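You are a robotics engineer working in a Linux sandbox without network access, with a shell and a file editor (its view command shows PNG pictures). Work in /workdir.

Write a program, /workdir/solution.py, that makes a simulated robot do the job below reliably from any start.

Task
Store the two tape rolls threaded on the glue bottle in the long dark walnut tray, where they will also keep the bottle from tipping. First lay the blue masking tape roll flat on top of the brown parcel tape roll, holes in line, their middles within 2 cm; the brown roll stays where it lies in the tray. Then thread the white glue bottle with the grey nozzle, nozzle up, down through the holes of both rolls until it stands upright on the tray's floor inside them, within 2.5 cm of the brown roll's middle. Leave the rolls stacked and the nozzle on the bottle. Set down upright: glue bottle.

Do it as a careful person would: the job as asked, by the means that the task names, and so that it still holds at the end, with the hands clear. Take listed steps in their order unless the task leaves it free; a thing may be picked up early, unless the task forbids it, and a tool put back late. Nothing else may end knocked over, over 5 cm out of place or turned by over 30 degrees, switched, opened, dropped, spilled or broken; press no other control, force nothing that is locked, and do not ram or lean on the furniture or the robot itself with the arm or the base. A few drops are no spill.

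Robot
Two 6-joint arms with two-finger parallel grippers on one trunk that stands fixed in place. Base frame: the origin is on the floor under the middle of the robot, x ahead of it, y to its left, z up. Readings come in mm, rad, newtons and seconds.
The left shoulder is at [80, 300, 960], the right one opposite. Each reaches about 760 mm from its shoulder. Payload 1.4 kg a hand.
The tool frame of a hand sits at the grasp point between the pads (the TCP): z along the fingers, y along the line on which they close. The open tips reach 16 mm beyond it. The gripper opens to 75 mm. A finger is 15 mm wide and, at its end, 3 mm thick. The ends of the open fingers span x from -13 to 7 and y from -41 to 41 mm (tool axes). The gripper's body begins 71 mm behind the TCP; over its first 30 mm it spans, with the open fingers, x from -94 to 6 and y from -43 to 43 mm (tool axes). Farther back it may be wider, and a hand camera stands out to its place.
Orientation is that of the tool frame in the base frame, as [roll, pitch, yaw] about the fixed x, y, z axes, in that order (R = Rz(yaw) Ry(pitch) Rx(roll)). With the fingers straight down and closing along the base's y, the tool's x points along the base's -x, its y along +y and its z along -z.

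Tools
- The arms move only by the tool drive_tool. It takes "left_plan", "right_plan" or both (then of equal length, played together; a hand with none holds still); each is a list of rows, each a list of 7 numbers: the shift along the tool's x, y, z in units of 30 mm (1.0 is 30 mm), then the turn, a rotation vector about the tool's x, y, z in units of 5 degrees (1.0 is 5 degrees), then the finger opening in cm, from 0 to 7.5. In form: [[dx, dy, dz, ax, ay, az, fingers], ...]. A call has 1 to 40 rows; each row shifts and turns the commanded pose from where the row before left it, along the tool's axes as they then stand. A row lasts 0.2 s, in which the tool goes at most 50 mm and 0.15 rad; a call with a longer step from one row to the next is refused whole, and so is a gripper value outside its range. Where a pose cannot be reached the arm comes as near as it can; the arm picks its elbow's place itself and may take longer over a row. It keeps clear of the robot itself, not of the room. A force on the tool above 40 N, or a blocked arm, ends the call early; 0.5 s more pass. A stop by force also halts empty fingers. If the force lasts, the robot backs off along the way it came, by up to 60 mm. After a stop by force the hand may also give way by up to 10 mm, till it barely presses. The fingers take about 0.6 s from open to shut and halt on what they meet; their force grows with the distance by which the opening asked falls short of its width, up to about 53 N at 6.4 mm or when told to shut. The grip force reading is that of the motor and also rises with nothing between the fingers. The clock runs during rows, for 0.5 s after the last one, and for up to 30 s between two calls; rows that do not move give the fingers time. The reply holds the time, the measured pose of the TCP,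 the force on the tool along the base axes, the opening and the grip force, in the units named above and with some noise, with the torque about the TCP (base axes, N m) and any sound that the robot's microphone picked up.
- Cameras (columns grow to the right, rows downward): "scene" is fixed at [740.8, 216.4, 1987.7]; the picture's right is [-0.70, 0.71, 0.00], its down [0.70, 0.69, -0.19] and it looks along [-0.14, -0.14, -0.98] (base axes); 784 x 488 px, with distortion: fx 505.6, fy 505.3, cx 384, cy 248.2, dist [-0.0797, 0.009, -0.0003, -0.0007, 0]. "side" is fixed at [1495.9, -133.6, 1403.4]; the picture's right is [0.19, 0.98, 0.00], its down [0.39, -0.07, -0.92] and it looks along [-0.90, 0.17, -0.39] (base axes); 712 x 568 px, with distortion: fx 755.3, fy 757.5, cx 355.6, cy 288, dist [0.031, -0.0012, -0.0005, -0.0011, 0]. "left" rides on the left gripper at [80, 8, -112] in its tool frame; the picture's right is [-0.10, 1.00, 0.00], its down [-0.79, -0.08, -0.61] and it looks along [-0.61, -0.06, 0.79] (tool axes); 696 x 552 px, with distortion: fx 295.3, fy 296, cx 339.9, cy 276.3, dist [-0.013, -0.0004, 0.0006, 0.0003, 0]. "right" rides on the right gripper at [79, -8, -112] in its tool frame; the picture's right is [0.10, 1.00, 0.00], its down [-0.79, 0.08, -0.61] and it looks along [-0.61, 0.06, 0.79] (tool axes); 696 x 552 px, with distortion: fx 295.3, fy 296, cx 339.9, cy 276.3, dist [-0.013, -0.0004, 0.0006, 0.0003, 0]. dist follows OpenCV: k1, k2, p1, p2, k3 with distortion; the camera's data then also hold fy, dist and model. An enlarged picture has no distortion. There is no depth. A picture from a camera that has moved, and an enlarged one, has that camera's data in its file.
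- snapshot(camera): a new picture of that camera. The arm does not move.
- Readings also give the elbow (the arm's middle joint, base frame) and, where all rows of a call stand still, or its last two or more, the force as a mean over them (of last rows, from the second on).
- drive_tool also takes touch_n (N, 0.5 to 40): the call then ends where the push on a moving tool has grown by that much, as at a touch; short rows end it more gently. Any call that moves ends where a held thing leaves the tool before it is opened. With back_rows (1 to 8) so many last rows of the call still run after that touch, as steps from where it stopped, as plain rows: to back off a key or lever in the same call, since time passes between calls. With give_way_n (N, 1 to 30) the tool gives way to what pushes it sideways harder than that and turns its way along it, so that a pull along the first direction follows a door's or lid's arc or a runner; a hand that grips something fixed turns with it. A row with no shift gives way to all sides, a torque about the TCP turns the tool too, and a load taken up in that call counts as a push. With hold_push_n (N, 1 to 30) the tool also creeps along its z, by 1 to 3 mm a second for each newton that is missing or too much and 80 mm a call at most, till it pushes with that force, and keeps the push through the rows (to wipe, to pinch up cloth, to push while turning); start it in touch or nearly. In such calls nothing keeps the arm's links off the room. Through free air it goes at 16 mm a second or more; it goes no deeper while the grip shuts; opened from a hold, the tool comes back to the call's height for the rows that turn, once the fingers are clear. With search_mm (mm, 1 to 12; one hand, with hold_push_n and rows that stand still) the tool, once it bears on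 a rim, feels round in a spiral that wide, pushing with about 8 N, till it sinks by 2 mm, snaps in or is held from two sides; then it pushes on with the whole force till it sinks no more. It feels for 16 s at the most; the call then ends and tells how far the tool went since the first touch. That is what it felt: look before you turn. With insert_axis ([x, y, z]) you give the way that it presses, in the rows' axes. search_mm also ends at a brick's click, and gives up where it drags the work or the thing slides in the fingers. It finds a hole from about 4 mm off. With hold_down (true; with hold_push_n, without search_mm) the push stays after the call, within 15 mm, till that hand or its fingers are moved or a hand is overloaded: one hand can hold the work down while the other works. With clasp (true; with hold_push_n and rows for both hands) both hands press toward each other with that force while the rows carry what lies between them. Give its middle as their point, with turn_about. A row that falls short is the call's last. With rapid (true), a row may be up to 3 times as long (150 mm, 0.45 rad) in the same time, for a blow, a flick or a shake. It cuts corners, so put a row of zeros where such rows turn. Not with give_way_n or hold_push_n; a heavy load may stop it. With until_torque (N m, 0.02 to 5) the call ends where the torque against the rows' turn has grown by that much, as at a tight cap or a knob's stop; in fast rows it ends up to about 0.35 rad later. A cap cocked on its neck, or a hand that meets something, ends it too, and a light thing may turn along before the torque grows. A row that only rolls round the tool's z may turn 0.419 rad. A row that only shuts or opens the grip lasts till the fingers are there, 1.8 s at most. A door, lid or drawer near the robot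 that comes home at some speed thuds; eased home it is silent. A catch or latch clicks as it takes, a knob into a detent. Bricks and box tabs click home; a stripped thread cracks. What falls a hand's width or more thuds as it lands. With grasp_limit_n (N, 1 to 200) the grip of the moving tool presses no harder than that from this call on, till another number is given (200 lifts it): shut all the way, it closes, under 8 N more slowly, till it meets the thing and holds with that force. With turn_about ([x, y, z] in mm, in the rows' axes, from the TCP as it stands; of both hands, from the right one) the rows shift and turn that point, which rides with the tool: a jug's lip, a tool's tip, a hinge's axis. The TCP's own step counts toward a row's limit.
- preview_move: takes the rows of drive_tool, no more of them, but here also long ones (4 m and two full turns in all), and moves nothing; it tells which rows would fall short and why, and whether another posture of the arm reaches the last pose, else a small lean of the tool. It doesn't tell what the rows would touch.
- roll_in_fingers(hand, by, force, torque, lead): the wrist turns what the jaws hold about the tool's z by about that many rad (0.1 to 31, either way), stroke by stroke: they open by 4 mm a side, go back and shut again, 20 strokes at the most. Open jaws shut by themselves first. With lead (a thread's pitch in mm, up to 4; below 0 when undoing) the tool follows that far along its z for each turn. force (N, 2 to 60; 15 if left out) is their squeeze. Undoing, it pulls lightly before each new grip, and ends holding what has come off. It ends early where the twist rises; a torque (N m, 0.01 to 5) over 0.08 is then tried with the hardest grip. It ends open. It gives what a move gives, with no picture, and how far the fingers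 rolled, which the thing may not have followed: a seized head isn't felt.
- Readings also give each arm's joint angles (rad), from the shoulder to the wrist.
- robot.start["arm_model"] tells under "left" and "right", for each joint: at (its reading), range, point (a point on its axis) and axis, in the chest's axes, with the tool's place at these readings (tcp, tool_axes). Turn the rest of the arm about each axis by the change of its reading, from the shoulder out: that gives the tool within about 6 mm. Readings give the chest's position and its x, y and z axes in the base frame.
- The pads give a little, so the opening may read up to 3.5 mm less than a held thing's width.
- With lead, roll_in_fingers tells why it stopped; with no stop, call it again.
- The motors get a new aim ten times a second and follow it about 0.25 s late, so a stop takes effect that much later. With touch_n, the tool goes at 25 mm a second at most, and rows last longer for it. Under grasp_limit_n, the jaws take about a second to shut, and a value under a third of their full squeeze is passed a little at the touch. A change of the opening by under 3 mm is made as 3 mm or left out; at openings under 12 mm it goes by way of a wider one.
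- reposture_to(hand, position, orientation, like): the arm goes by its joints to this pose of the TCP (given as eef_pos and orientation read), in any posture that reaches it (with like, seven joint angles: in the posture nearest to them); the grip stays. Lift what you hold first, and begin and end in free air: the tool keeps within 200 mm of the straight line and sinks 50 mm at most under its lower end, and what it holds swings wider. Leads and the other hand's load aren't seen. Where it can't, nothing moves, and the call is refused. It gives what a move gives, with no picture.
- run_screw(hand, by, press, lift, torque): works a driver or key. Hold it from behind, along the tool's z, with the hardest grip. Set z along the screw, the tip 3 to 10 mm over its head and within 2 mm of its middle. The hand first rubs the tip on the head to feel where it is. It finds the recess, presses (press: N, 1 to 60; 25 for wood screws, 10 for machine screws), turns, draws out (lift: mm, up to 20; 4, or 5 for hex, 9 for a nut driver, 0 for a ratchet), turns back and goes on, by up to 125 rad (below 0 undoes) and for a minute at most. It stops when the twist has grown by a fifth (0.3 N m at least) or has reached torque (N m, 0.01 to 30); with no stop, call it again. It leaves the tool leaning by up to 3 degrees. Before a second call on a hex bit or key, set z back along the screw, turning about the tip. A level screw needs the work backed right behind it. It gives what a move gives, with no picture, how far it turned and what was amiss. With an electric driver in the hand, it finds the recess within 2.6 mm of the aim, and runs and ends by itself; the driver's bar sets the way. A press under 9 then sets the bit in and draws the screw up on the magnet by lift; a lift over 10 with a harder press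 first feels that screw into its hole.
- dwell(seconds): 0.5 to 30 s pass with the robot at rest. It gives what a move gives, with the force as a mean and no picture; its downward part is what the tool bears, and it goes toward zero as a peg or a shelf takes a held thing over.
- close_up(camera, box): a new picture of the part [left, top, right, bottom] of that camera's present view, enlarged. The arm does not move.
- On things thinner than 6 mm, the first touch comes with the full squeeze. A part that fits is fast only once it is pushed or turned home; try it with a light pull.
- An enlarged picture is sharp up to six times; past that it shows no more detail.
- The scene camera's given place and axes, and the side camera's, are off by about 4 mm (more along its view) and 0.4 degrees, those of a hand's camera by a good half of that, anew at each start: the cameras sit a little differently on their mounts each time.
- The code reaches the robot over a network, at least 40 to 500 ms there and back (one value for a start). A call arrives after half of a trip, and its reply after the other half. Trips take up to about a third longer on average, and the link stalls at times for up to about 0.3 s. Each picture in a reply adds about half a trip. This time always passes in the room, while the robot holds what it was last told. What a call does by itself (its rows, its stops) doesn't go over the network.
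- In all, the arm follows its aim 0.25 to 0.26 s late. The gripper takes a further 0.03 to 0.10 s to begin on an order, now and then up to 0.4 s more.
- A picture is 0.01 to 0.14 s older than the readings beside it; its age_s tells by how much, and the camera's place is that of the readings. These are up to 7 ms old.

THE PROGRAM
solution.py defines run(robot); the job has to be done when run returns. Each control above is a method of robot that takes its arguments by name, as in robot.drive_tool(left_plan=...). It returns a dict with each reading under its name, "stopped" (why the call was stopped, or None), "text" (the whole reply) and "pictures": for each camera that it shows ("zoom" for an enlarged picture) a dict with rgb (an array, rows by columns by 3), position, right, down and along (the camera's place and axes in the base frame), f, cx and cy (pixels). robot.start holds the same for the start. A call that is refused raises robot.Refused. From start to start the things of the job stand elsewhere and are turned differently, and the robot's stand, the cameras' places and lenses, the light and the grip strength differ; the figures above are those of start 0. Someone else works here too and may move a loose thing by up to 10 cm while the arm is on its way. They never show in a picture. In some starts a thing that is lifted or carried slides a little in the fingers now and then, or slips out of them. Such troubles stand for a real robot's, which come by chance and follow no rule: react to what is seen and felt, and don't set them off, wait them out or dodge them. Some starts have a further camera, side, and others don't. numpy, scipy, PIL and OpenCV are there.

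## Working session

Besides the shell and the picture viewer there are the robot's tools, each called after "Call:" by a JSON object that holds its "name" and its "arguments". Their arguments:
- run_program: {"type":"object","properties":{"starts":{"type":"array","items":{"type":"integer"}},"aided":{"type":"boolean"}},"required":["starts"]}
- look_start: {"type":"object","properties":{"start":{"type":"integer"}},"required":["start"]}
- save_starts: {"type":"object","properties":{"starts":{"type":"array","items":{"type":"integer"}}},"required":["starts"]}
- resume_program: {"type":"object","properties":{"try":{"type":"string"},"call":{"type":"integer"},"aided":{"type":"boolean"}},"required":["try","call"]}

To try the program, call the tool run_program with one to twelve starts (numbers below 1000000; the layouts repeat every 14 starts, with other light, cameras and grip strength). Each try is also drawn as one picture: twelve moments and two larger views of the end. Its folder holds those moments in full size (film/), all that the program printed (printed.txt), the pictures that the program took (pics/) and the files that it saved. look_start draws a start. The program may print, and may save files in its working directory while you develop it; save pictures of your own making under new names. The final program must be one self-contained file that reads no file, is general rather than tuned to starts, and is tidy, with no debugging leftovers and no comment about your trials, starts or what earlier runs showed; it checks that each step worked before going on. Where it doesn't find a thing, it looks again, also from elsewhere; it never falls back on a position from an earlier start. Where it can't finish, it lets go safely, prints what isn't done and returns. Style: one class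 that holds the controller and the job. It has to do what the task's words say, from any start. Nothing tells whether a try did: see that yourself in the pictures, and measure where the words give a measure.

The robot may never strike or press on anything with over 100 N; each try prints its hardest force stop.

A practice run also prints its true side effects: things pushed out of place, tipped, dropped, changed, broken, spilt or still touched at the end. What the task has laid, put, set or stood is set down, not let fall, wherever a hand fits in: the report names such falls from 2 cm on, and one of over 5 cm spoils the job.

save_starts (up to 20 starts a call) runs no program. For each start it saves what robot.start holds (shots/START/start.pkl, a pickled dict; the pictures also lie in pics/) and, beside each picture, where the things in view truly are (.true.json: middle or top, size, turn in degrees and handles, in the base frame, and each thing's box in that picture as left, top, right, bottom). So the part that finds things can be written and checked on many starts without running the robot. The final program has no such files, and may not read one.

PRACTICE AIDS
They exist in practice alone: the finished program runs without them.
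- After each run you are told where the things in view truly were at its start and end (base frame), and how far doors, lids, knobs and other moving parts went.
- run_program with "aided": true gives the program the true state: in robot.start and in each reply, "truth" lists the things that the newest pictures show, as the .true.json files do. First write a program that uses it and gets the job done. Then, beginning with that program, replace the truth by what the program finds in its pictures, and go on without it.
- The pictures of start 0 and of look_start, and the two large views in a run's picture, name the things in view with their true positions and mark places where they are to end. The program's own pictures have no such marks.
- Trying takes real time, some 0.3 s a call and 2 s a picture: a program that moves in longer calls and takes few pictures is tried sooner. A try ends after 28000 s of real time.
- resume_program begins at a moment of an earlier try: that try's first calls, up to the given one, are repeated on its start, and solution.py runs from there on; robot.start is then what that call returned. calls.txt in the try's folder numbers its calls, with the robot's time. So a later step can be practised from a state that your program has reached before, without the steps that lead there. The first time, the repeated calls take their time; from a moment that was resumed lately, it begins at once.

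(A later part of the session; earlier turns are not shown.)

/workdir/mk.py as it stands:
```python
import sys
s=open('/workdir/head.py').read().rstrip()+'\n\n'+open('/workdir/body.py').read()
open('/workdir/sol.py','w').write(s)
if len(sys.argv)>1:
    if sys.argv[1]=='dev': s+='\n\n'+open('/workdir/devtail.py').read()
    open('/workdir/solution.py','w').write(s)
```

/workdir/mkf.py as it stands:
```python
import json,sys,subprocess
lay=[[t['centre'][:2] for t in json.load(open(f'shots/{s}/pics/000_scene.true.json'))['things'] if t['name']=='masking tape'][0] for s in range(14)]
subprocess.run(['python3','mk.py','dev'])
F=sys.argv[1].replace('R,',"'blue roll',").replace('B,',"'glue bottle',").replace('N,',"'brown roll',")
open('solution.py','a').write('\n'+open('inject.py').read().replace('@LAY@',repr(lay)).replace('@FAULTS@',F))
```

View /workdir/view/a.png

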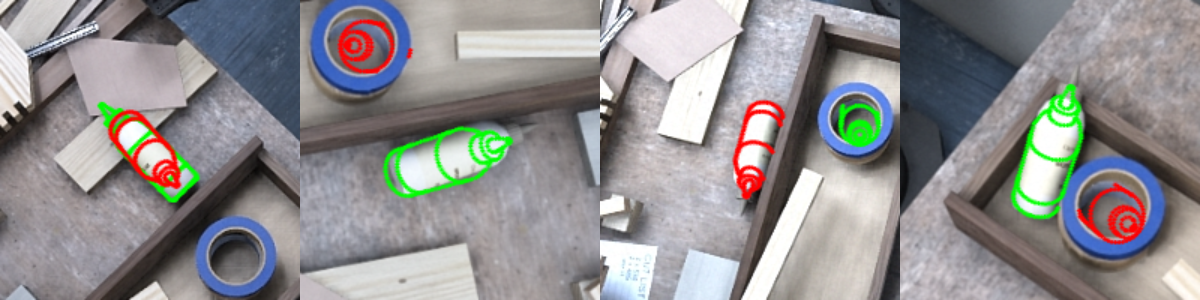

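```bash
cd /workdir && cp head_v3.py head.py && cp body_v3.py body.py && python3 mkf.py "{3:('blind',B,('scene','side')), 2:('blind',N,('scene',)), 11:('blind',R,('scene','side'))}"
```

```text
(no output)
```

Call:
{"name": "run_program", "arguments": {"starts": [3,2,11], "aided": true}}

```text
start 3: the program ran to its end; ended at 220 s after 167 calls; force stops 0; side effects: none; picture: runs/020_start3/film.png
truly, at the start (base frame, mm): masking tape middle [536.0, 264.0, 872.0], turned -53.0 degrees; parcel tape roll middle [658.0, 32.0, 890.0], turned 0.0 degrees; glue bottle middle [678.0, -131.0, 934.0], turned -98.0 degrees; walnut tray middle [758.0, 32.0, 909.0], turned 0.0 degrees; fibreboard offcut middle [561.0, -300.0, 884.0], turned 66.0 degrees; thin lath middle [564.0, -422.0, 866.0], turned 5.0 degrees; short plank middle [602.0, -238.0, 871.0], turned 0.0 degrees; spruce slat middle [602.0, -470.0, 865.0], turned 13.0 degrees; stained rail middle [652.0, -378.0, 871.0], turned 0.0 degrees; inner runner rail middle [645.0, -420.0, 892.0], slid to 0.0 (shut 0.0, open 140.0); drawer runner middle [646.0, -420.0, 891.0], turned -21.0 degrees; tapered strip middle [608.0, -530.0, 869.0], turned 6.0 degrees; glue nozzle cap middle [678.0, -131.0, 1016.0], turned -98.0 degrees; squat block middle [735.0, -450.0, 873.0], turned 90.0 degrees; pine block middle [810.0, -473.0, 883.0], turned 0.0 degrees
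truly, at the end (base frame, mm): masking tape middle [658.0, 33.0, 926.0], turned -118.0 degrees; parcel tape roll middle [658.0, 32.0, 890.0], turned 0.0 degrees; glue bottle middle [662.0, 32.0, 940.0], turned -60.0 degrees; walnut tray middle [758.0, 32.0, 908.0], turned 0.0 degrees; fibreboard offcut middle [561.0, -300.0, 884.0], turned 66.0 degrees; thin lath middle [564.0, -422.0, 866.0], turned 5.0 degrees; short plank middle [602.0, -238.0, 871.0], turned 0.0 degrees; spruce slat middle [602.0, -470.0, 865.0], turned 13.0 degrees; stained rail middle [652.0, -378.0, 871.0], turned 0.0 degrees; inner runner rail middle [645.0, -420.0, 892.0], slid to 0.0 (shut 0.0, open 140.0); drawer runner middle [646.0, -420.0, 891.0], turned -21.0 degrees; tapered strip middle [608.0, -530.0, 869.0], turned 6.0 degrees; glue nozzle cap middle [662.0, 32.0, 1022.0], turned -60.0 degrees; squat block middle [735.0, -450.0, 873.0], turned 90.0 degrees
truly, parts that move: inner runner rail slides from 0 (shut) to 140 (open) mm: 0 at the start, 0 to 0 on the way, 0 at the end
Fault ('blind', 'glue bottle', ('scene', 'side'))
Done: standing the glue bottle inside them. cpu 72

start 2: the program ran to its end; ended at 2614 s after 1375 calls; force stops 0; side effects: none; picture: runs/020_start2/film.png
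truly, at the start (base frame, mm): masking tape middle [605.0, 236.0, 872.0], turned 158.0 degrees; parcel tape roll middle [658.0, 32.0, 890.0], turned 0.0 degrees; glue bottle middle [619.0, -113.0, 934.0], turned -167.0 degrees; walnut tray middle [758.0, 32.0, 909.0], turned 0.0 degrees; fibreboard offcut middle [561.0, -300.0, 884.0], turned 66.0 degrees; thin lath middle [564.0, -422.0, 866.0], turned 5.0 degrees; short plank middle [602.0, -238.0, 871.0], turned 0.0 degrees; spruce slat middle [602.0, -470.0, 865.0], turned 13.0 degrees; stained rail middle [652.0, -378.0, 871.0], turned 0.0 degrees; inner runner rail middle [645.0, -420.0, 892.0], slid to 0.0 (shut 0.0, open 140.0); drawer runner middle [646.0, -420.0, 891.0], turned -21.0 degrees; glue nozzle cap middle [619.0, -113.0, 1016.0], turned -167.0 degrees; tapered strip middle [608.0, -530.0, 869.0], turned 6.0 degrees; squat block middle [735.0, -450.0, 873.0], turned 90.0 degrees; pine block middle [810.0, -473.0, 883.0], turned 0.0 degrees
truly, at the end (base frame, mm): masking tape middle [675.0, 19.0, 926.0], turned 115.0 degrees; parcel tape roll middle [658.0, 32.0, 890.0], turned 0.0 degrees; glue bottle middle [617.0, -109.0, 934.0], turned -32.0 degrees; walnut tray middle [758.0, 32.0, 909.0], turned 0.0 degrees; fibreboard offcut middle [561.0, -300.0, 884.0], turned 66.0 degrees; thin lath middle [564.0, -422.0, 866.0], turned 5.0 degrees; short plank middle [602.0, -238.0, 871.0], turned 0.0 degrees; spruce slat middle [602.0, -470.0, 865.0], turned 13.0 degrees; inner runner rail middle [645.0, -420.0, 892.0], slid to 0.0 (shut 0.0, open 140.0); stained rail middle [652.0, -378.0, 871.0], turned 0.0 degrees; drawer runner middle [646.0, -420.0, 891.0], turned -21.0 degrees; glue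 nozzle cap middle [617.0, -109.0, 1016.0], turned -32.0 degrees; tapered strip middle [608.0, -530.0, 869.0], turned 6.0 degrees; squat block middle [735.0, -450.0, 873.0], turned 90.0 degrees
truly, parts that move: inner runner rail slides from 0 (shut) to 140 (open) mm: 0 at the start, 0 to 0 on the way, 0 at the end
Fault ('blind', 'brown roll', ('scene',))
Backing out: something is in the right hand's way.
Backing out: something is in the right hand's way.
Backing out: something is in the right hand's way.
Backing out: something is in the right hand's way.
Backing out: something is in the right hand's way.
Backing out: something is in the right hand's way.
While backing out: something is in the right hand's way.
Backing out: something is in the right hand's way.
Backing out: something is in the right hand's way.
Backing out: something is in the right hand's way.
Backing out: something is in the right hand's way.
Backing out: something is in the right hand's way.
Backing out: something is in the right hand's way.
Backing out: something is in the right hand's way.
Not done: standing the glue bottle inside them. cpu 1006

start 11: the program ran to its end; ended at 184 s after 132 calls; force stops 0; side effects: none; picture: runs/020_start11/film.png
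truly, at the start (base frame, mm): masking tape middle [579.0, 264.0, 872.0], turned 150.0 degrees; parcel tape roll middle [658.0, 32.0, 890.0], turned 0.0 degrees; glue bottle middle [690.0, -137.0, 934.0], turned 70.0 degrees; walnut tray middle [758.0, 32.0, 909.0], turned 0.0 degrees; fibreboard offcut middle [561.0, -300.0, 884.0], turned 66.0 degrees; thin lath middle [564.0, -422.0, 866.0], turned 5.0 degrees; short plank middle [602.0, -238.0, 871.0], turned 0.0 degrees; stained rail middle [652.0, -378.0, 871.0], turned 0.0 degrees; spruce slat middle [602.0, -470.0, 865.0], turned 13.0 degrees; inner runner rail middle [645.0, -420.0, 892.0], slid to 0.0 (shut 0.0, open 140.0); drawer runner middle [646.0, -420.0, 891.0], turned -21.0 degrees; tapered strip middle [608.0, -530.0, 869.0], turned 6.0 degrees; glue nozzle cap middle [690.0, -137.0, 1016.0], turned 70.0 degrees; squat block middle [735.0, -450.0, 873.0], turned 90.0 degrees; pine block middle [810.0, -473.0, 883.0], turned 0.0 degrees
truly, at the end (base frame, mm): masking tape middle [660.0, 33.0, 926.0], turned 85.0 degrees; parcel tape roll middle [658.0, 32.0, 890.0], turned 0.0 degrees; glue bottle middle [659.0, 33.0, 940.0], turned 114.0 degrees; walnut tray middle [758.0, 32.0, 908.0], turned 0.0 degrees; fibreboard offcut middle [561.0, -300.0, 884.0], turned 66.0 degrees; thin lath middle [564.0, -422.0, 866.0], turned 5.0 degrees; short plank middle [602.0, -238.0, 871.0], turned 0.0 degrees; spruce slat middle [602.0, -470.0, 865.0], turned 13.0 degrees; stained rail middle [652.0, -378.0, 871.0], turned 0.0 degrees; inner runner rail middle [645.0, -420.0, 892.0], slid to 0.0 (shut 0.0, open 140.0); drawer runner middle [646.0, -420.0, 891.0], turned -21.0 degrees; tapered strip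 middle [608.0, -530.0, 869.0], turned 6.0 degrees; glue nozzle cap middle [659.0, 33.0, 1022.0], turned 114.0 degrees
truly, parts that move: inner runner rail slides from 0 (shut) to 140 (open) mm: 0 at the start, 0 to 0 on the way, 0 at the end
Fault ('blind', 'blue roll', ('scene', 'side'))
Done: standing the glue bottle inside them. cpu 73
```

```bash
cd /workdir && python3 mk.py final && awk 'length>120{print FILENAME": "FNR" "length}' solution.py; wc -l solution.py; python3 -m pyflakes solution.py 2>&1 | head; grep -n -i -E "open\(|pickle|truth|start [0-9]|trial|debug|TODO" solution.py; python3 - <<'EOF'
import ast,re
s=open('/workdir/solution.py').read(); t=ast.parse(s)
names=[n.name for n in ast.walk(t) if isinstance(n,ast.FunctionDef)]+[x.id for n in t.body if isinstance(n,ast.Assign) for x in n.targets if isinstance(x,ast.Name)]
print('unused:',[n for n in names if len(re.findall(r'\b'+n+r'\b',s))<2])
print('classes:',[n.name for n in t.body if isinstance(n,ast.ClassDef)])
EOF
cp solution.py final_v3.py
```

```text
1130 solution.py
python3.13: No module named pyflakes
477:        trials = frame @ pose(shifts) if shape is TRAY else shifted(frame, shifts)
478:        scores = agreement(pic, "sharp", trials, lines[0], edge_normals(pic, frame, *lines)[2])
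479:        scores += sum(agreement(pic, "tones", trials, *face) for face in faces_of(shape))
480:        found.append((scores.max(), trials[scores.argmax()]))
unused: ['__init__']
classes: ['TapeStorer']
```

Call:
{"name": "run_program", "arguments": {"starts": [44,45,46,47,48,49,50,51,52,53,54,55]}}

```text
start 44: the program ran to its end; ended at 142 s after 95 calls; force stops 0; side effects: none; picture: runs/021_start44/film.png
truly, at the start (base frame, mm): masking tape middle [605.0, 236.0, 872.0], turned 158.0 degrees; parcel tape roll middle [658.0, 32.0, 890.0], turned 0.0 degrees; glue bottle middle [619.0, -113.0, 934.0], turned -167.0 degrees; walnut tray middle [758.0, 32.0, 909.0], turned 0.0 degrees; fibreboard offcut middle [561.0, -300.0, 884.0], turned 66.0 degrees; thin lath middle [564.0, -422.0, 866.0], turned 5.0 degrees; short plank middle [602.0, -238.0, 871.0], turned 0.0 degrees; spruce slat middle [602.0, -470.0, 865.0], turned 13.0 degrees; stained rail middle [652.0, -378.0, 871.0], turned 0.0 degrees; inner runner rail middle [645.0, -420.0, 892.0], slid to 0.0 (shut 0.0, open 140.0); drawer runner middle [646.0, -420.0, 891.0], turned -21.0 degrees; glue nozzle cap middle [619.0, -113.0, 1016.0], turned -167.0 degrees; tapered strip middle [608.0, -530.0, 869.0], turned 6.0 degrees; pine block middle [810.0, -473.0, 883.0], turned 0.0 degrees
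truly, at the end (base frame, mm): masking tape middle [659.0, 33.0, 926.0], turned 108.0 degrees; parcel tape roll middle [658.0, 32.0, 890.0], turned 0.0 degrees; glue bottle middle [659.0, 33.0, 940.0], turned -166.0 degrees; walnut tray middle [758.0, 32.0, 908.0], turned 0.0 degrees; fibreboard offcut middle [561.0, -300.0, 884.0], turned 66.0 degrees; thin lath middle [564.0, -422.0, 866.0], turned 5.0 degrees; short plank middle [602.0, -238.0, 871.0], turned 0.0 degrees; spruce slat middle [602.0, -470.0, 865.0], turned 13.0 degrees; stained rail middle [652.0, -378.0, 871.0], turned 0.0 degrees; inner runner rail middle [645.0, -420.0, 892.0], slid to 0.0 (shut 0.0, open 140.0); drawer runner middle [646.0, -420.0, 891.0], turned -21.0 degrees; tapered strip middle [608.0, -530.0, 869.0], turned 6.0 degrees; glue nozzle cap middle [659.0, 33.0, 1022.0], turned -166.0 degrees; squat block middle [735.0, -450.0, 873.0], turned 90.0 degrees
truly, parts that move: inner runner rail slides from 0 (shut) to 140 (open) mm: 0 at the start, 0 to 0 on the way, 0 at the end
Done: laying the blue roll on the brown one.
Done: standing the glue bottle inside them.

start 45: the program ran to its end; ended at 114 s after 94 calls; force stops 0; side effects: none; picture: runs/021_start45/film.png
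truly, at the start (base frame, mm): masking tape middle [536.0, 264.0, 872.0], turned -53.0 degrees; parcel tape roll middle [658.0, 32.0, 890.0], turned 0.0 degrees; glue bottle middle [678.0, -131.0, 934.0], turned -98.0 degrees; walnut tray middle [758.0, 32.0, 909.0], turned 0.0 degrees; fibreboard offcut middle [561.0, -300.0, 884.0], turned 66.0 degrees; thin lath middle [564.0, -422.0, 866.0], turned 5.0 degrees; short plank middle [602.0, -238.0, 871.0], turned 0.0 degrees; spruce slat middle [602.0, -470.0, 865.0], turned 13.0 degrees; stained rail middle [652.0, -378.0, 871.0], turned 0.0 degrees; drawer runner middle [646.0, -420.0, 891.0], turned -21.0 degrees; tapered strip middle [608.0, -530.0, 869.0], turned 6.0 degrees; glue nozzle cap middle [678.0, -131.0, 1016.0], turned -98.0 degrees; squat block middle [735.0, -450.0, 873.0], turned 90.0 degrees; pine block middle [810.0, -473.0, 883.0], turned 0.0 degrees
truly, at the end (base frame, mm): masking tape middle [661.0, 33.0, 926.0], turned -111.0 degrees; parcel tape roll middle [658.0, 32.0, 890.0], turned 0.0 degrees; glue bottle middle [662.0, 32.0, 940.0], turned -60.0 degrees; walnut tray middle [758.0, 32.0, 908.0], turned 0.0 degrees; fibreboard offcut middle [561.0, -300.0, 884.0], turned 66.0 degrees; thin lath middle [564.0, -422.0, 866.0], turned 5.0 degrees; short plank middle [602.0, -238.0, 871.0], turned 0.0 degrees; spruce slat middle [602.0, -470.0, 865.0], turned 13.0 degrees; stained rail middle [652.0, -378.0, 871.0], turned 0.0 degrees; inner runner rail middle [645.0, -420.0, 892.0], slid to 0.0 (shut 0.0, open 140.0); drawer runner middle [646.0, -420.0, 891.0], turned -21.0 degrees; tapered strip middle [608.0, -530.0, 869.0], turned 6.0 degrees; glue nozzle cap middle [662.0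, 32.0, 1022.0], turned -60.0 degrees; squat block middle [735.0, -450.0, 873.0], turned 90.0 degrees
truly, parts that move: inner runner rail slides from 0 (shut) to 140 (open) mm: 0 at the start, 0 to 0 on the way, 0 at the end
Done: laying the blue roll on the brown one.
Done: standing the glue bottle inside them.

start 46: the program ran to its end; ended at 125 s after 92 calls; force stops 0; side effects: none; picture: runs/021_start46/film.png
truly, at the start (base frame, mm): masking tape middle [578.0, 301.0, 872.0], turned -107.0 degrees; parcel tape roll middle [658.0, 82.0, 890.0], turned 0.0 degrees; glue bottle middle [616.0, -72.0, 934.0], turned -136.0 degrees; walnut tray middle [758.0, 82.0, 909.0], turned 0.0 degrees; fibreboard offcut middle [561.0, -250.0, 884.0], turned 66.0 degrees; short plank middle [602.0, -188.0, 871.0], turned 0.0 degrees; spruce slat middle [602.0, -420.0, 865.0], turned 13.0 degrees; stained rail middle [652.0, -328.0, 871.0], turned 0.0 degrees; tapered strip middle [608.0, -480.0, 869.0], turned 6.0 degrees; glue nozzle cap middle [616.0, -72.0, 1016.0], turned -136.0 degrees; clipped box side middle [763.0, -528.0, 902.0], turned -3.0 degrees
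truly, at the end (base frame, mm): masking tape middle [658.0, 83.0, 926.0], turned -141.0 degrees; parcel tape roll middle [658.0, 82.0, 890.0], turned 0.0 degrees; glue bottle middle [658.0, 84.0, 940.0], turned 164.0 degrees; walnut tray middle [758.0, 82.0, 908.0], turned 0.0 degrees; fibreboard offcut middle [561.0, -250.0, 884.0], turned 66.0 degrees; short plank middle [602.0, -188.0, 871.0], turned 0.0 degrees; spruce slat middle [602.0, -420.0, 865.0], turned 13.0 degrees; stained rail middle [652.0, -328.0, 871.0], turned 0.0 degrees; inner runner rail middle [645.0, -370.0, 892.0], slid to 0.0 (shut 0.0, open 140.0); drawer runner middle [646.0, -370.0, 891.0], turned -21.0 degrees; tapered strip middle [608.0, -480.0, 869.0], turned 6.0 degrees; squat block middle [735.0, -400.0, 873.0], turned 90.0 degrees; glue nozzle cap middle [658.0, 84.0, 1022.0], turned 164.0 degrees; clipped box side middle [763.0, -528.0, 902.0], turned -3.0 degrees
truly, parts that move: inner runner rail slides from 0 (shut) to 140 (open) mm: 0 at the start, 0 to 0 on the way, 0 at the end
Done: laying the blue roll on the brown one.
Done: standing the glue bottle inside them.

start 47: the program ran to its end; ended at 127 s after 106 calls; force stops 0; side effects: none; picture: runs/021_start47/film.png
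truly, at the start (base frame, mm): masking tape middle [504.0, 238.0, 872.0], turned -160.0 degrees; parcel tape roll middle [658.0, 32.0, 890.0], turned 0.0 degrees; glue bottle middle [664.0, -134.0, 934.0], turned -13.0 degrees; walnut tray middle [758.0, 32.0, 909.0], turned 0.0 degrees; fibreboard offcut middle [561.0, -300.0, 884.0], turned 66.0 degrees; thin lath middle [564.0, -422.0, 866.0], turned 5.0 degrees; short plank middle [602.0, -238.0, 871.0], turned 0.0 degrees; spruce slat middle [602.0, -470.0, 865.0], turned 13.0 degrees; stained rail middle [652.0, -378.0, 871.0], turned 0.0 degrees; inner runner rail middle [645.0, -420.0, 892.0], slid to 0.0 (shut 0.0, open 140.0); drawer runner middle [646.0, -420.0, 891.0], turned -21.0 degrees; tapered strip middle [608.0, -530.0, 869.0], turned 6.0 degrees; glue nozzle cap middle [664.0, -134.0, 1016.0], turned -13.0 degrees; squat block middle [735.0, -450.0, 873.0], turned 90.0 degrees; pine block middle [810.0, -473.0, 883.0], turned 0.0 degrees
truly, at the end (base frame, mm): masking tape middle [655.0, 35.0, 926.0], turned 152.0 degrees; parcel tape roll middle [658.0, 32.0, 890.0], turned 0.0 degrees; glue bottle middle [660.0, 34.0, 940.0], turned 30.0 degrees; walnut tray middle [758.0, 32.0, 908.0], turned 0.0 degrees; fibreboard offcut middle [561.0, -300.0, 884.0], turned 66.0 degrees; thin lath middle [564.0, -422.0, 866.0], turned 5.0 degrees; short plank middle [602.0, -238.0, 871.0], turned 0.0 degrees; spruce slat middle [602.0, -470.0, 865.0], turned 13.0 degrees; stained rail middle [652.0, -378.0, 871.0], turned 0.0 degrees; inner runner rail middle [645.0, -420.0, 892.0], slid to 0.0 (shut 0.0, open 140.0); drawer runner middle [646.0, -420.0, 891.0], turned -21.0 degrees; tapered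 strip middle [608.0, -530.0, 869.0], turned 6.0 degrees; glue nozzle cap middle [660.0, 34.0, 1022.0], turned 30.0 degrees
truly, parts that move: inner runner rail slides from 0 (shut) to 140 (open) mm: 0 at the start, 0 to 0 on the way, 0 at the end
Done: laying the blue roll on the brown one.
Done: standing the glue bottle inside them.

start 48: the program ran to its end; ended at 150 s after 100 calls; force stops 0; side effects: none; picture: runs/021_start48/film.png
truly, at the start (base frame, mm): masking tape middle [574.0, 257.0, 872.0], turned 2.0 degrees; parcel tape roll middle [658.0, 32.0, 890.0], turned 0.0 degrees; glue bottle middle [699.0, -131.0, 934.0], turned 133.0 degrees; walnut tray middle [758.0, 32.0, 909.0], turned 0.0 degrees; fibreboard offcut middle [561.0, -300.0, 884.0], turned 66.0 degrees; thin lath middle [564.0, -422.0, 866.0], turned 5.0 degrees; short plank middle [602.0, -238.0, 871.0], turned 0.0 degrees; spruce slat middle [602.0, -470.0, 865.0], turned 13.0 degrees; stained rail middle [652.0, -378.0, 871.0], turned 0.0 degrees; inner runner rail middle [645.0, -420.0, 892.0], slid to 0.0 (shut 0.0, open 140.0); drawer runner middle [646.0, -420.0, 891.0], turned -21.0 degrees; tapered strip middle [608.0, -530.0, 869.0], turned 6.0 degrees; glue nozzle cap middle [699.0, -131.0, 1016.0], turned 133.0 degrees; squat block middle [735.0, -450.0, 873.0], turned 90.0 degrees; pine block middle [810.0, -473.0, 883.0], turned 0.0 degrees
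truly, at the end (base frame, mm): masking tape middle [659.0, 32.0, 926.0], turned -56.0 degrees; parcel tape roll middle [658.0, 32.0, 890.0], turned 0.0 degrees; glue bottle middle [665.0, 32.0, 940.0], turned 171.0 degrees; walnut tray middle [758.0, 32.0, 908.0], turned 0.0 degrees; fibreboard offcut middle [561.0, -300.0, 884.0], turned 66.0 degrees; thin lath middle [564.0, -422.0, 866.0], turned 5.0 degrees; short plank middle [602.0, -238.0, 871.0], turned 0.0 degrees; spruce slat middle [602.0, -470.0, 865.0], turned 13.0 degrees; stained rail middle [652.0, -378.0, 871.0], turned 0.0 degrees; inner runner rail middle [645.0, -420.0, 892.0], slid to 0.0 (shut 0.0, open 140.0); drawer runner middle [646.0, -420.0, 891.0], turned -21.0 degrees; tapered strip middle [608.0, -530.0, 869.0], turned 6.0 degrees; glue nozzle cap middle [665.0, 32.0, 1022.0], turned 171.0 degrees
truly, parts that move: inner runner rail slides from 0 (shut) to 140 (open) mm: 0 at the start, 0 to 0 on the way, 0 at the end
Done: laying the blue roll on the brown one.
Done: standing the glue bottle inside them.

start 49: the program ran to its end; ended at 123 s after 98 calls; force stops 0; side effects: none; picture: runs/021_start49/film.png
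truly, at the start (base frame, mm): masking tape middle [548.0, 234.0, 872.0], turned 3.0 degrees; parcel tape roll middle [658.0, 32.0, 890.0], turned 0.0 degrees; glue bottle middle [805.0, -238.0, 934.0], turned -79.0 degrees; walnut tray middle [758.0, 32.0, 909.0], turned 0.0 degrees; fibreboard offcut middle [561.0, -300.0, 884.0], turned 66.0 degrees; thin lath middle [564.0, -422.0, 866.0], turned 5.0 degrees; short plank middle [602.0, -238.0, 871.0], turned 0.0 degrees; spruce slat middle [602.0, -470.0, 865.0], turned 13.0 degrees; stained rail middle [652.0, -378.0, 871.0], turned 0.0 degrees; inner runner rail middle [645.0, -420.0, 892.0], slid to 0.0 (shut 0.0, open 140.0); drawer runner middle [646.0, -420.0, 891.0], turned -21.0 degrees; tapered strip middle [608.0, -530.0, 869.0], turned 6.0 degrees; squat block middle [735.0, -450.0, 873.0], turned 90.0 degrees; glue nozzle cap middle [805.0, -238.0, 1016.0], turned -79.0 degrees; pine block middle [810.0, -473.0, 883.0], turned 0.0 degrees
truly, at the end (base frame, mm): masking tape middle [662.0, 31.0, 926.0], turned -46.0 degrees; parcel tape roll middle [658.0, 32.0, 890.0], turned 0.0 degrees; glue bottle middle [663.0, 30.0, 940.0], turned -10.0 degrees; walnut tray middle [758.0, 32.0, 908.0], turned 0.0 degrees; fibreboard offcut middle [561.0, -300.0, 884.0], turned 66.0 degrees; thin lath middle [564.0, -422.0, 866.0], turned 5.0 degrees; short plank middle [602.0, -238.0, 871.0], turned 0.0 degrees; spruce slat middle [602.0, -470.0, 865.0], turned 13.0 degrees; stained rail middle [652.0, -378.0, 871.0], turned 0.0 degrees; inner runner rail middle [645.0, -420.0, 892.0], slid to 0.0 (shut 0.0, open 140.0); drawer runner middle [646.0, -420.0, 891.0], turned -21.0 degrees; tapered strip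 middle [608.0, -530.0, 869.0], turned 6.0 degrees; glue nozzle cap middle [663.0, 30.0, 1022.0], turned -10.0 degrees
truly, parts that move: inner runner rail slides from 0 (shut) to 140 (open) mm: 0 at the start, 0 to 0 on the way, 0 at the end
Done: laying the blue roll on the brown one.
Done: standing the glue bottle inside them.

start 50: the program ran to its end; ended at 147 s after 98 calls; force stops 0; side effects: none; picture: runs/021_start50/film.png
truly, at the start (base frame, mm): masking tape middle [600.0, 306.0, 872.0], turned -5.0 degrees; parcel tape roll middle [658.0, 32.0, 890.0], turned 0.0 degrees; glue bottle middle [600.0, -134.0, 934.0], turned 5.0 degrees; walnut tray middle [758.0, 32.0, 909.0], turned 0.0 degrees; fibreboard offcut middle [561.0, -300.0, 884.0], turned 66.0 degrees; thin lath middle [564.0, -422.0, 866.0], turned 5.0 degrees; short plank middle [602.0, -238.0, 871.0], turned 0.0 degrees; spruce slat middle [602.0, -470.0, 865.0], turned 13.0 degrees; stained rail middle [652.0, -378.0, 871.0], turned 0.0 degrees; inner runner rail middle [645.0, -420.0, 892.0], slid to 0.0 (shut 0.0, open 140.0); drawer runner middle [646.0, -420.0, 891.0], turned -21.0 degrees; glue nozzle cap middle [600.0, -134.0, 1016.0], turned 5.0 degrees; tapered strip middle [608.0, -530.0, 869.0], turned 6.0 degrees; squat block middle [735.0, -450.0, 873.0], turned 90.0 degrees; pine block middle [810.0, -473.0, 883.0], turned 0.0 degrees
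truly, at the end (base frame, mm): masking tape middle [660.0, 33.0, 926.0], turned -54.0 degrees; parcel tape roll middle [658.0, 32.0, 890.0], turned 0.0 degrees; glue bottle middle [665.0, 31.0, 940.0], turned -35.0 degrees; walnut tray middle [758.0, 32.0, 908.0], turned 0.0 degrees; fibreboard offcut middle [561.0, -300.0, 884.0], turned 66.0 degrees; thin lath middle [564.0, -422.0, 866.0], turned 5.0 degrees; short plank middle [602.0, -238.0, 871.0], turned 0.0 degrees; spruce slat middle [602.0, -470.0, 865.0], turned 13.0 degrees; stained rail middle [652.0, -378.0, 871.0], turned 0.0 degrees; inner runner rail middle [645.0, -420.0, 892.0], slid to 0.0 (shut 0.0, open 140.0); drawer runner middle [646.0, -420.0, 891.0], turned -21.0 degrees; tapered strip middle [608.0, -530.0, 869.0], turned 6.0 degrees; squat block middle [735.0, -450.0, 873.0], turned 90.0 degrees; glue nozzle cap middle [665.0, 31.0, 1022.0], turned -35.0 degrees; pine block middle [810.0, -473.0, 883.0], turned 0.0 degrees
truly, parts that move: inner runner rail slides from 0 (shut) to 140 (open) mm: 0 at the start, 0 to 0 on the way, 0 at the end
Done: laying the blue roll on the brown one.
Done: standing the glue bottle inside them.

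start 51: the program ran to its end; ended at 150 s after 96 calls; force stops 0; side effects: none; picture: runs/021_start51/film.png
truly, at the start (base frame, mm): masking tape middle [568.0, 278.0, 872.0], turned -104.0 degrees; parcel tape roll middle [658.0, 32.0, 890.0], turned 0.0 degrees; glue bottle middle [614.0, -128.0, 934.0], turned -107.0 degrees; walnut tray middle [758.0, 32.0, 909.0], turned 0.0 degrees; fibreboard offcut middle [561.0, -300.0, 884.0], turned 66.0 degrees; thin lath middle [564.0, -422.0, 866.0], turned 5.0 degrees; short plank middle [602.0, -238.0, 871.0], turned 0.0 degrees; spruce slat middle [602.0, -470.0, 865.0], turned 13.0 degrees; stained rail middle [652.0, -378.0, 871.0], turned 0.0 degrees; inner runner rail middle [645.0, -420.0, 892.0], slid to 0.0 (shut 0.0, open 140.0); drawer runner middle [646.0, -420.0, 891.0], turned -21.0 degrees; glue nozzle cap middle [614.0, -128.0, 1016.0], turned -107.0 degrees; tapered strip middle [608.0, -530.0, 869.0], turned 6.0 degrees; squat block middle [735.0, -450.0, 873.0], turned 90.0 degrees
truly, at the end (base frame, mm): masking tape middle [661.0, 34.0, 926.0], turned -172.0 degrees; parcel tape roll middle [658.0, 32.0, 890.0], turned 0.0 degrees; glue bottle middle [666.0, 34.0, 940.0], turned -72.0 degrees; walnut tray middle [758.0, 32.0, 908.0], turned 0.0 degrees; fibreboard offcut middle [561.0, -300.0, 884.0], turned 66.0 degrees; thin lath middle [564.0, -422.0, 866.0], turned 5.0 degrees; short plank middle [602.0, -238.0, 871.0], turned 0.0 degrees; spruce slat middle [602.0, -470.0, 865.0], turned 13.0 degrees; stained rail middle [652.0, -378.0, 871.0], turned 0.0 degrees; tapered strip middle [608.0, -530.0, 869.0], turned 6.0 degrees; glue nozzle cap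 middle [666.0, 34.0, 1022.0], turned -72.0 degrees
truly, parts that move: inner runner rail slides from 0 (shut) to 140 (open) mm: 0 at the start, 0 to 0 on the way, 0 at the end
Done: laying the blue roll on the brown one.
Done: standing the glue bottle inside them.

start 52: the program ran to its end; ended at 167 s after 102 calls; force stops 0; side effects: none; picture: runs/021_start52/film.png
truly, at the start (base frame, mm): masking tape middle [593.0, 278.0, 872.0], turned -171.0 degrees; parcel tape roll middle [658.0, 82.0, 890.0], turned 0.0 degrees; glue bottle middle [655.0, -86.0, 934.0], turned -80.0 degrees; walnut tray middle [758.0, 82.0, 909.0], turned 0.0 degrees; thin lath middle [564.0, -372.0, 866.0], turned 5.0 degrees; fibreboard offcut middle [561.0, -250.0, 884.0], turned 66.0 degrees; spruce slat middle [602.0, -420.0, 865.0], turned 13.0 degrees; short plank middle [602.0, -188.0, 871.0], turned 0.0 degrees; inner runner rail middle [645.0, -370.0, 892.0], slid to 0.0 (shut 0.0, open 140.0); stained rail middle [652.0, -328.0, 871.0], turned 0.0 degrees; drawer runner middle [646.0, -370.0, 891.0], turned -21.0 degrees; tapered strip middle [608.0, -480.0, 869.0], turned 6.0 degrees; glue nozzle cap middle [655.0, -86.0, 1016.0], turned -80.0 degrees; clipped box side middle [763.0, -528.0, 902.0], turned -3.0 degrees
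truly, at the end (base frame, mm): masking tape middle [656.0, 82.0, 926.0], turned 165.0 degrees; parcel tape roll middle [658.0, 82.0, 890.0], turned 0.0 degrees; glue bottle middle [659.0, 83.0, 940.0], turned -135.0 degrees; walnut tray middle [758.0, 82.0, 908.0], turned 0.0 degrees; thin lath middle [564.0, -372.0, 866.0], turned 5.0 degrees; fibreboard offcut middle [561.0, -250.0, 884.0], turned 66.0 degrees; short plank middle [602.0, -188.0, 871.0], turned 0.0 degrees; spruce slat middle [602.0, -420.0, 865.0], turned 13.0 degrees; inner runner rail middle [645.0, -370.0, 892.0], slid to 0.0 (shut 0.0, open 140.0); stained rail middle [652.0, -328.0, 871.0], turned 0.0 degrees; drawer runner middle [646.0, -370.0, 891.0], turned -21.0 degrees; tapered strip middle [608.0, -480.0, 869.0], turned 6.0 degrees; squat block middle [735.0, -400.0, 873.0], turned 90.0 degrees; glue nozzle cap middle [659.0, 83.0, 1022.0], turned -135.0 degrees; clipped box side middle [763.0, -528.0, 902.0], turned -3.0 degrees
truly, parts that move: inner runner rail slides from 0 (shut) to 140 (open) mm: 0 at the start, 0 to 0 on the way, 0 at the end
Done: laying the blue roll on the brown one.
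Done: standing the glue bottle inside them.

start 53: the program ran to its end; ended at 153 s after 104 calls; force stops 0; side effects: none; picture: runs/021_start53/film.png
truly, at the start (base frame, mm): masking tape middle [579.0, 264.0, 872.0], turned 150.0 degrees; parcel tape roll middle [658.0, 32.0, 890.0], turned 0.0 degrees; glue bottle middle [690.0, -137.0, 934.0], turned 70.0 degrees; walnut tray middle [758.0, 32.0, 909.0], turned 0.0 degrees; fibreboard offcut middle [561.0, -300.0, 884.0], turned 66.0 degrees; thin lath middle [564.0, -422.0, 866.0], turned 5.0 degrees; short plank middle [602.0, -238.0, 871.0], turned 0.0 degrees; spruce slat middle [602.0, -470.0, 865.0], turned 13.0 degrees; stained rail middle [652.0, -378.0, 871.0], turned 0.0 degrees; inner runner rail middle [645.0, -420.0, 892.0], slid to 0.0 (shut 0.0, open 140.0); drawer runner middle [646.0, -420.0, 891.0], turned -21.0 degrees; tapered strip middle [608.0, -530.0, 869.0], turned 6.0 degrees; glue nozzle cap middle [690.0, -137.0, 1016.0], turned 70.0 degrees; squat block middle [735.0, -450.0, 873.0], turned 90.0 degrees; pine block middle [810.0, -473.0, 883.0], turned 0.0 degrees
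truly, at the end (base frame, mm): masking tape middle [659.0, 34.0, 926.0], turned 90.0 degrees; parcel tape roll middle [658.0, 32.0, 890.0], turned 0.0 degrees; glue bottle middle [660.0, 30.0, 940.0], turned 116.0 degrees; walnut tray middle [758.0, 32.0, 908.0], turned 0.0 degrees; fibreboard offcut middle [561.0, -300.0, 884.0], turned 66.0 degrees; thin lath middle [564.0, -422.0, 866.0], turned 5.0 degrees; short plank middle [602.0, -238.0, 871.0], turned 0.0 degrees; spruce slat middle [602.0, -470.0, 865.0], turned 13.0 degrees; stained rail middle [652.0, -378.0, 871.0], turned 0.0 degrees; inner runner rail middle [645.0, -420.0, 892.0], slid to 0.0 (shut 0.0, open 140.0); drawer runner middle [646.0, -420.0, 891.0], turned -21.0 degrees; tapered strip middle [608.0, -530.0, 869.0], turned 6.0 degrees; glue nozzle cap middle [660.0, 31.0, 1022.0], turned 116.0 degrees; squat block middle [735.0, -450.0, 873.0], turned 90.0 degrees
truly, parts that move: inner runner rail slides from 0 (shut) to 140 (open) mm: 0 at the start, 0 to 0 on the way, 0 at the end
Done: laying the blue roll on the brown one.
Done: standing the glue bottle inside them.

start 54: the program ran to its end; ended at 291 s after 224 calls; force stops 0; side effects: none; picture: runs/021_start54/film.png
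truly, at the start (base frame, mm): masking tape middle [602.0, 298.0, 872.0], turned -77.0 degrees; parcel tape roll middle [658.0, 82.0, 890.0], turned 0.0 degrees; glue bottle middle [625.0, -65.0, 934.0], turned -73.0 degrees; walnut tray middle [758.0, 82.0, 909.0], turned 0.0 degrees; thin lath middle [564.0, -372.0, 866.0], turned 5.0 degrees; fibreboard offcut middle [561.0, -250.0, 884.0], turned 66.0 degrees; spruce slat middle [602.0, -420.0, 865.0], turned 13.0 degrees; short plank middle [602.0, -188.0, 871.0], turned 0.0 degrees; inner runner rail middle [645.0, -370.0, 892.0], slid to 0.0 (shut 0.0, open 140.0); stained rail middle [652.0, -328.0, 871.0], turned 0.0 degrees; drawer runner middle [646.0, -370.0, 891.0], turned -21.0 degrees; tapered strip middle [608.0, -480.0, 869.0], turned 6.0 degrees; glue nozzle cap middle [625.0, -65.0, 1016.0], turned -73.0 degrees; pine block middle [810.0, -423.0, 883.0], turned 0.0 degrees; clipped box side middle [763.0, -528.0, 902.0], turned -3.0 degrees
truly, at the end (base frame, mm): masking tape middle [657.0, 86.0, 926.0], turned -107.0 degrees; parcel tape roll middle [658.0, 82.0, 890.0], turned 0.0 degrees; glue bottle middle [659.0, 85.0, 940.0], turned -136.0 degrees; walnut tray middle [758.0, 82.0, 908.0], turned 0.0 degrees; thin lath middle [564.0, -372.0, 866.0], turned 5.0 degrees; fibreboard offcut middle [561.0, -250.0, 884.0], turned 66.0 degrees; spruce slat middle [602.0, -420.0, 865.0], turned 13.0 degrees; short plank middle [602.0, -188.0, 871.0], turned 0.0 degrees; inner runner rail middle [645.0, -370.0, 892.0], slid to 0.0 (shut 0.0, open 140.0); stained rail middle [652.0, -328.0, 871.0], turned 0.0 degrees; drawer runner middle [646.0, -370.0, 891.0], turned -21.0 degrees; tapered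 strip middle [608.0, -480.0, 869.0], turned 6.0 degrees; squat block middle [735.0, -400.0, 873.0], turned 90.0 degrees; glue nozzle cap middle [659.0, 85.0, 1022.0], turned -136.0 degrees; pine block middle [810.0, -423.0, 883.0], turned 0.0 degrees; clipped box side middle [763.0, -528.0, 902.0], turned -3.0 degrees
truly, parts that move: inner runner rail slides from 0 (shut) to 140 (open) mm: 0 at the start, 0 to 0 on the way, 0 at the end
Backing out: stopped in row 6 (left hand): the held thing left the tool; the commanded pose is now the measured one.
Backing out: stopped in row 5 (left hand): the held thing left the tool; the commanded pose is now the measured one.
Backing out: stopped in row 5 (left hand): the held thing left the tool; the commanded pose is now the measured one.
Backing out: stopped in row 5 (left hand): the held thing left the tool; the commanded pose is now the measured one.
Done: laying the blue roll on the brown one.
Done: standing the glue bottle inside them.

start 55: the program ran to its end; ended at 146 s after 106 calls; force stops 0; side effects: none; picture: runs/021_start55/film.png
truly, at the start (base frame, mm): masking tape middle [532.0, 277.0, 872.0], turned -56.0 degrees; parcel tape roll middle [658.0, 32.0, 890.0], turned 0.0 degrees; glue bottle middle [655.0, -118.0, 934.0], turned -73.0 degrees; walnut tray middle [758.0, 32.0, 909.0], turned 0.0 degrees; fibreboard offcut middle [561.0, -300.0, 884.0], turned 66.0 degrees; thin lath middle [564.0, -422.0, 866.0], turned 5.0 degrees; short plank middle [602.0, -238.0, 871.0], turned 0.0 degrees; stained rail middle [652.0, -378.0, 871.0], turned 0.0 degrees; spruce slat middle [602.0, -470.0, 865.0], turned 13.0 degrees; inner runner rail middle [645.0, -420.0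, 892.0], slid to 0.0 (shut 0.0, open 140.0); drawer runner middle [646.0, -420.0, 891.0], turned -21.0 degrees; tapered strip middle [608.0, -530.0, 869.0], turned 6.0 degrees; glue nozzle cap middle [655.0, -118.0, 1016.0], turned -73.0 degrees; squat block middle [735.0, -450.0, 873.0], turned 90.0 degrees; pine block middle [810.0, -473.0, 883.0], turned 0.0 degrees
truly, at the end (base frame, mm): masking tape middle [659.0, 35.0, 926.0], turned -126.0 degrees; parcel tape roll middle [658.0, 32.0, 890.0], turned 0.0 degrees; glue bottle middle [660.0, 34.0, 940.0], turned -57.0 degrees; walnut tray middle [758.0, 32.0, 908.0], turned 0.0 degrees; fibreboard offcut middle [561.0, -300.0, 884.0], turned 66.0 degrees; thin lath middle [564.0, -422.0, 866.0], turned 5.0 degrees; short plank middle [602.0, -238.0, 871.0], turned 0.0 degrees; spruce slat middle [602.0, -470.0, 865.0], turned 13.0 degrees; stained rail middle [652.0, -378.0, 871.0], turned 0.0 degrees; inner runner rail middle [645.0, -420.0, 892.0], slid to 0.0 (shut 0.0, open 140.0); drawer runner middle [646.0, -420.0, 891.0], turned -21.0 degrees; tapered strip middle [608.0, -530.0, 869.0], turned 6.0 degrees; glue nozzle cap middle [660.0, 34.0, 1022.0], turned -57.0 degrees; squat block middle [735.0, -450.0, 873.0], turned 90.0 degrees
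truly, parts that move: inner runner rail slides from 0 (shut) to 140 (open) mm: 0 at the start, 0 to 0 on the way, 0 at the end
Done: laying the blue roll on the brown one.
Done: standing the glue bottle inside them.
```

```bash
cd /workdir && cmp solution.py final_v3.py && echo same && wc -l solution.py && ls runs | tail -15 && cat runs/021_start54/printed.txt && cat runs/021_start54/calls.txt | head -150
```

```text
same
1130 solution.py
020_start11
020_start2
020_start3
021_start44
021_start45
021_start46
021_start47
021_start48
021_start49
021_start50
021_start51
021_start52
021_start53
021_start54
021_start55
Backing out: stopped in row 6 (left hand): the held thing left the tool; the commanded pose is now the measured one.
Backing out: stopped in row 5 (left hand): the held thing left the tool; the commanded pose is now the measured one.
Backing out: stopped in row 5 (left hand): the held thing left the tool; the commanded pose is now the measured one.
Backing out: stopped in row 5 (left hand): the held thing left the tool; the commanded pose is now the measured one.
Done: laying the blue roll on the brown one.
Done: standing the glue bottle inside them.
1 0.2 s snapshot
2 1.6 s close_up
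3 2.1 s snapshot
4 4.5 s close_up
5 5.4 s snapshot
6 7.2 s close_up
7 7.7 s snapshot
8 9.1 s close_up
9 9.8 s close_up
10 10.5 s close_up
11 11.3 s close_up
12 12.0 s close_up
13 17.3 s drive_tool
14 17.5 s close_up
15 18.1 s snapshot
16 18.6 s snapshot
17 21.2 s drive_tool
18 21.4 s snapshot
19 23.1 s drive_tool
20 24.2 s drive_tool
21 25.1 s drive_tool
22 25.4 s snapshot
23 27.4 s drive_tool
24 27.6 s snapshot
25 29.7 s drive_tool
26 29.9 s snapshot
27 32.4 s drive_tool
28 32.6 s snapshot
29 35.4 s drive_tool
30 36.5 s drive_tool
31 37.4 s reposture_to
32 40.8 s drive_tool
33 41.1 s snapshot
34 42.8 s close_up
35 43.4 s snapshot
36 44.6 s close_up
37 45.3 s close_up
38 46.0 s close_up
39 46.7 s close_up
40 47.4 s close_up
41 48.1 s close_up
42 52.8 s drive_tool
43 53.0 s close_up
44 53.6 s snapshot
45 54.1 s snapshot
46 56.8 s drive_tool
47 57.0 s snapshot
48 58.6 s drive_tool
49 59.6 s drive_tool
50 59.8 s snapshot
51 62.0 s drive_tool
52 62.3 s snapshot
53 64.3 s drive_tool
54 64.5 s snapshot
55 66.9 s drive_tool
56 67.1 s snapshot
57 70.0 s drive_tool
58 71.1 s drive_tool
59 72.1 s reposture_to
60 75.5 s drive_tool
61 75.7 s snapshot
62 77.5 s close_up
63 78.1 s snapshot
64 79.4 s close_up
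65 80.1 s close_up
66 80.8 s close_up
67 81.5 s close_up
68 82.2 s close_up
69 82.9 s close_up
70 87.6 s drive_tool
71 87.8 s close_up
72 88.3 s snapshot
73 88.9 s snapshot
74 91.5 s drive_tool
75 91.7 s snapshot
76 93.4 s drive_tool
77 94.3 s drive_tool
78 94.5 s snapshot
79 96.8 s drive_tool
80 97.0 s snapshot
81 99.5 s drive_tool
82 99.7 s snapshot
83 102.5 s drive_tool
84 102.7 s snapshot
85 105.6 s drive_tool
86 106.8 s drive_tool
87 107.7 s reposture_to
88 111.2 s drive_tool
89 111.4 s snapshot
90 113.3 s close_up
91 113.8 s snapshot
92 115.2 s close_up
93 116.0 s close_up
94 116.7 s close_up
95 117.4 s close_up
96 118.2 s close_up
97 118.9 s close_up
98 123.6 s drive_tool
99 123.8 s close_up
100 124.4 s snapshot
101 125.0 s snapshot
102 127.5 s drive_tool
103 127.8 s snapshot
104 129.5 s drive_tool
105 130.4 s drive_tool
106 131.3 s drive_tool
107 131.5 s snapshot
108 133.8 s drive_tool
109 134.9 s drive_tool
110 135.1 s snapshot
111 137.2 s drive_tool
112 137.4 s snapshot
113 139.6 s drive_tool
114 139.8 s snapshot
115 143.1 s drive_tool
116 144.4 s drive_tool
117 145.3 s reposture_to
118 148.7 s drive_tool
119 148.9 s snapshot
120 150.7 s close_up
121 151.3 s snapshot
122 152.7 s close_up
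123 153.3 s close_up
124 154.1 s close_up
125 154.8 s close_up
126 155.5 s close_up
127 156.2 s close_up
128 160.9 s drive_tool
129 161.2 s close_up
130 161.7 s snapshot
131 162.3 s snapshot
132 164.8 s drive_tool
133 165.0 s snapshot
134 166.7 s drive_tool
135 167.7 s drive_tool
136 167.8 s snapshot
137 169.9 s drive_tool
138 171.1 s drive_tool
139 172.2 s drive_tool
140 172.4 s snapshot
141 173.7 s drive_tool
142 175.4 s drive_tool
143 175.6 s snapshot
144 177.7 s drive_tool
145 177.9 s snapshot
146 178.6 s close_up
147 180.3 s dwell
148 183.9 s drive_tool
149 184.9 s drive_tool
150 185.1 s snapshot
```

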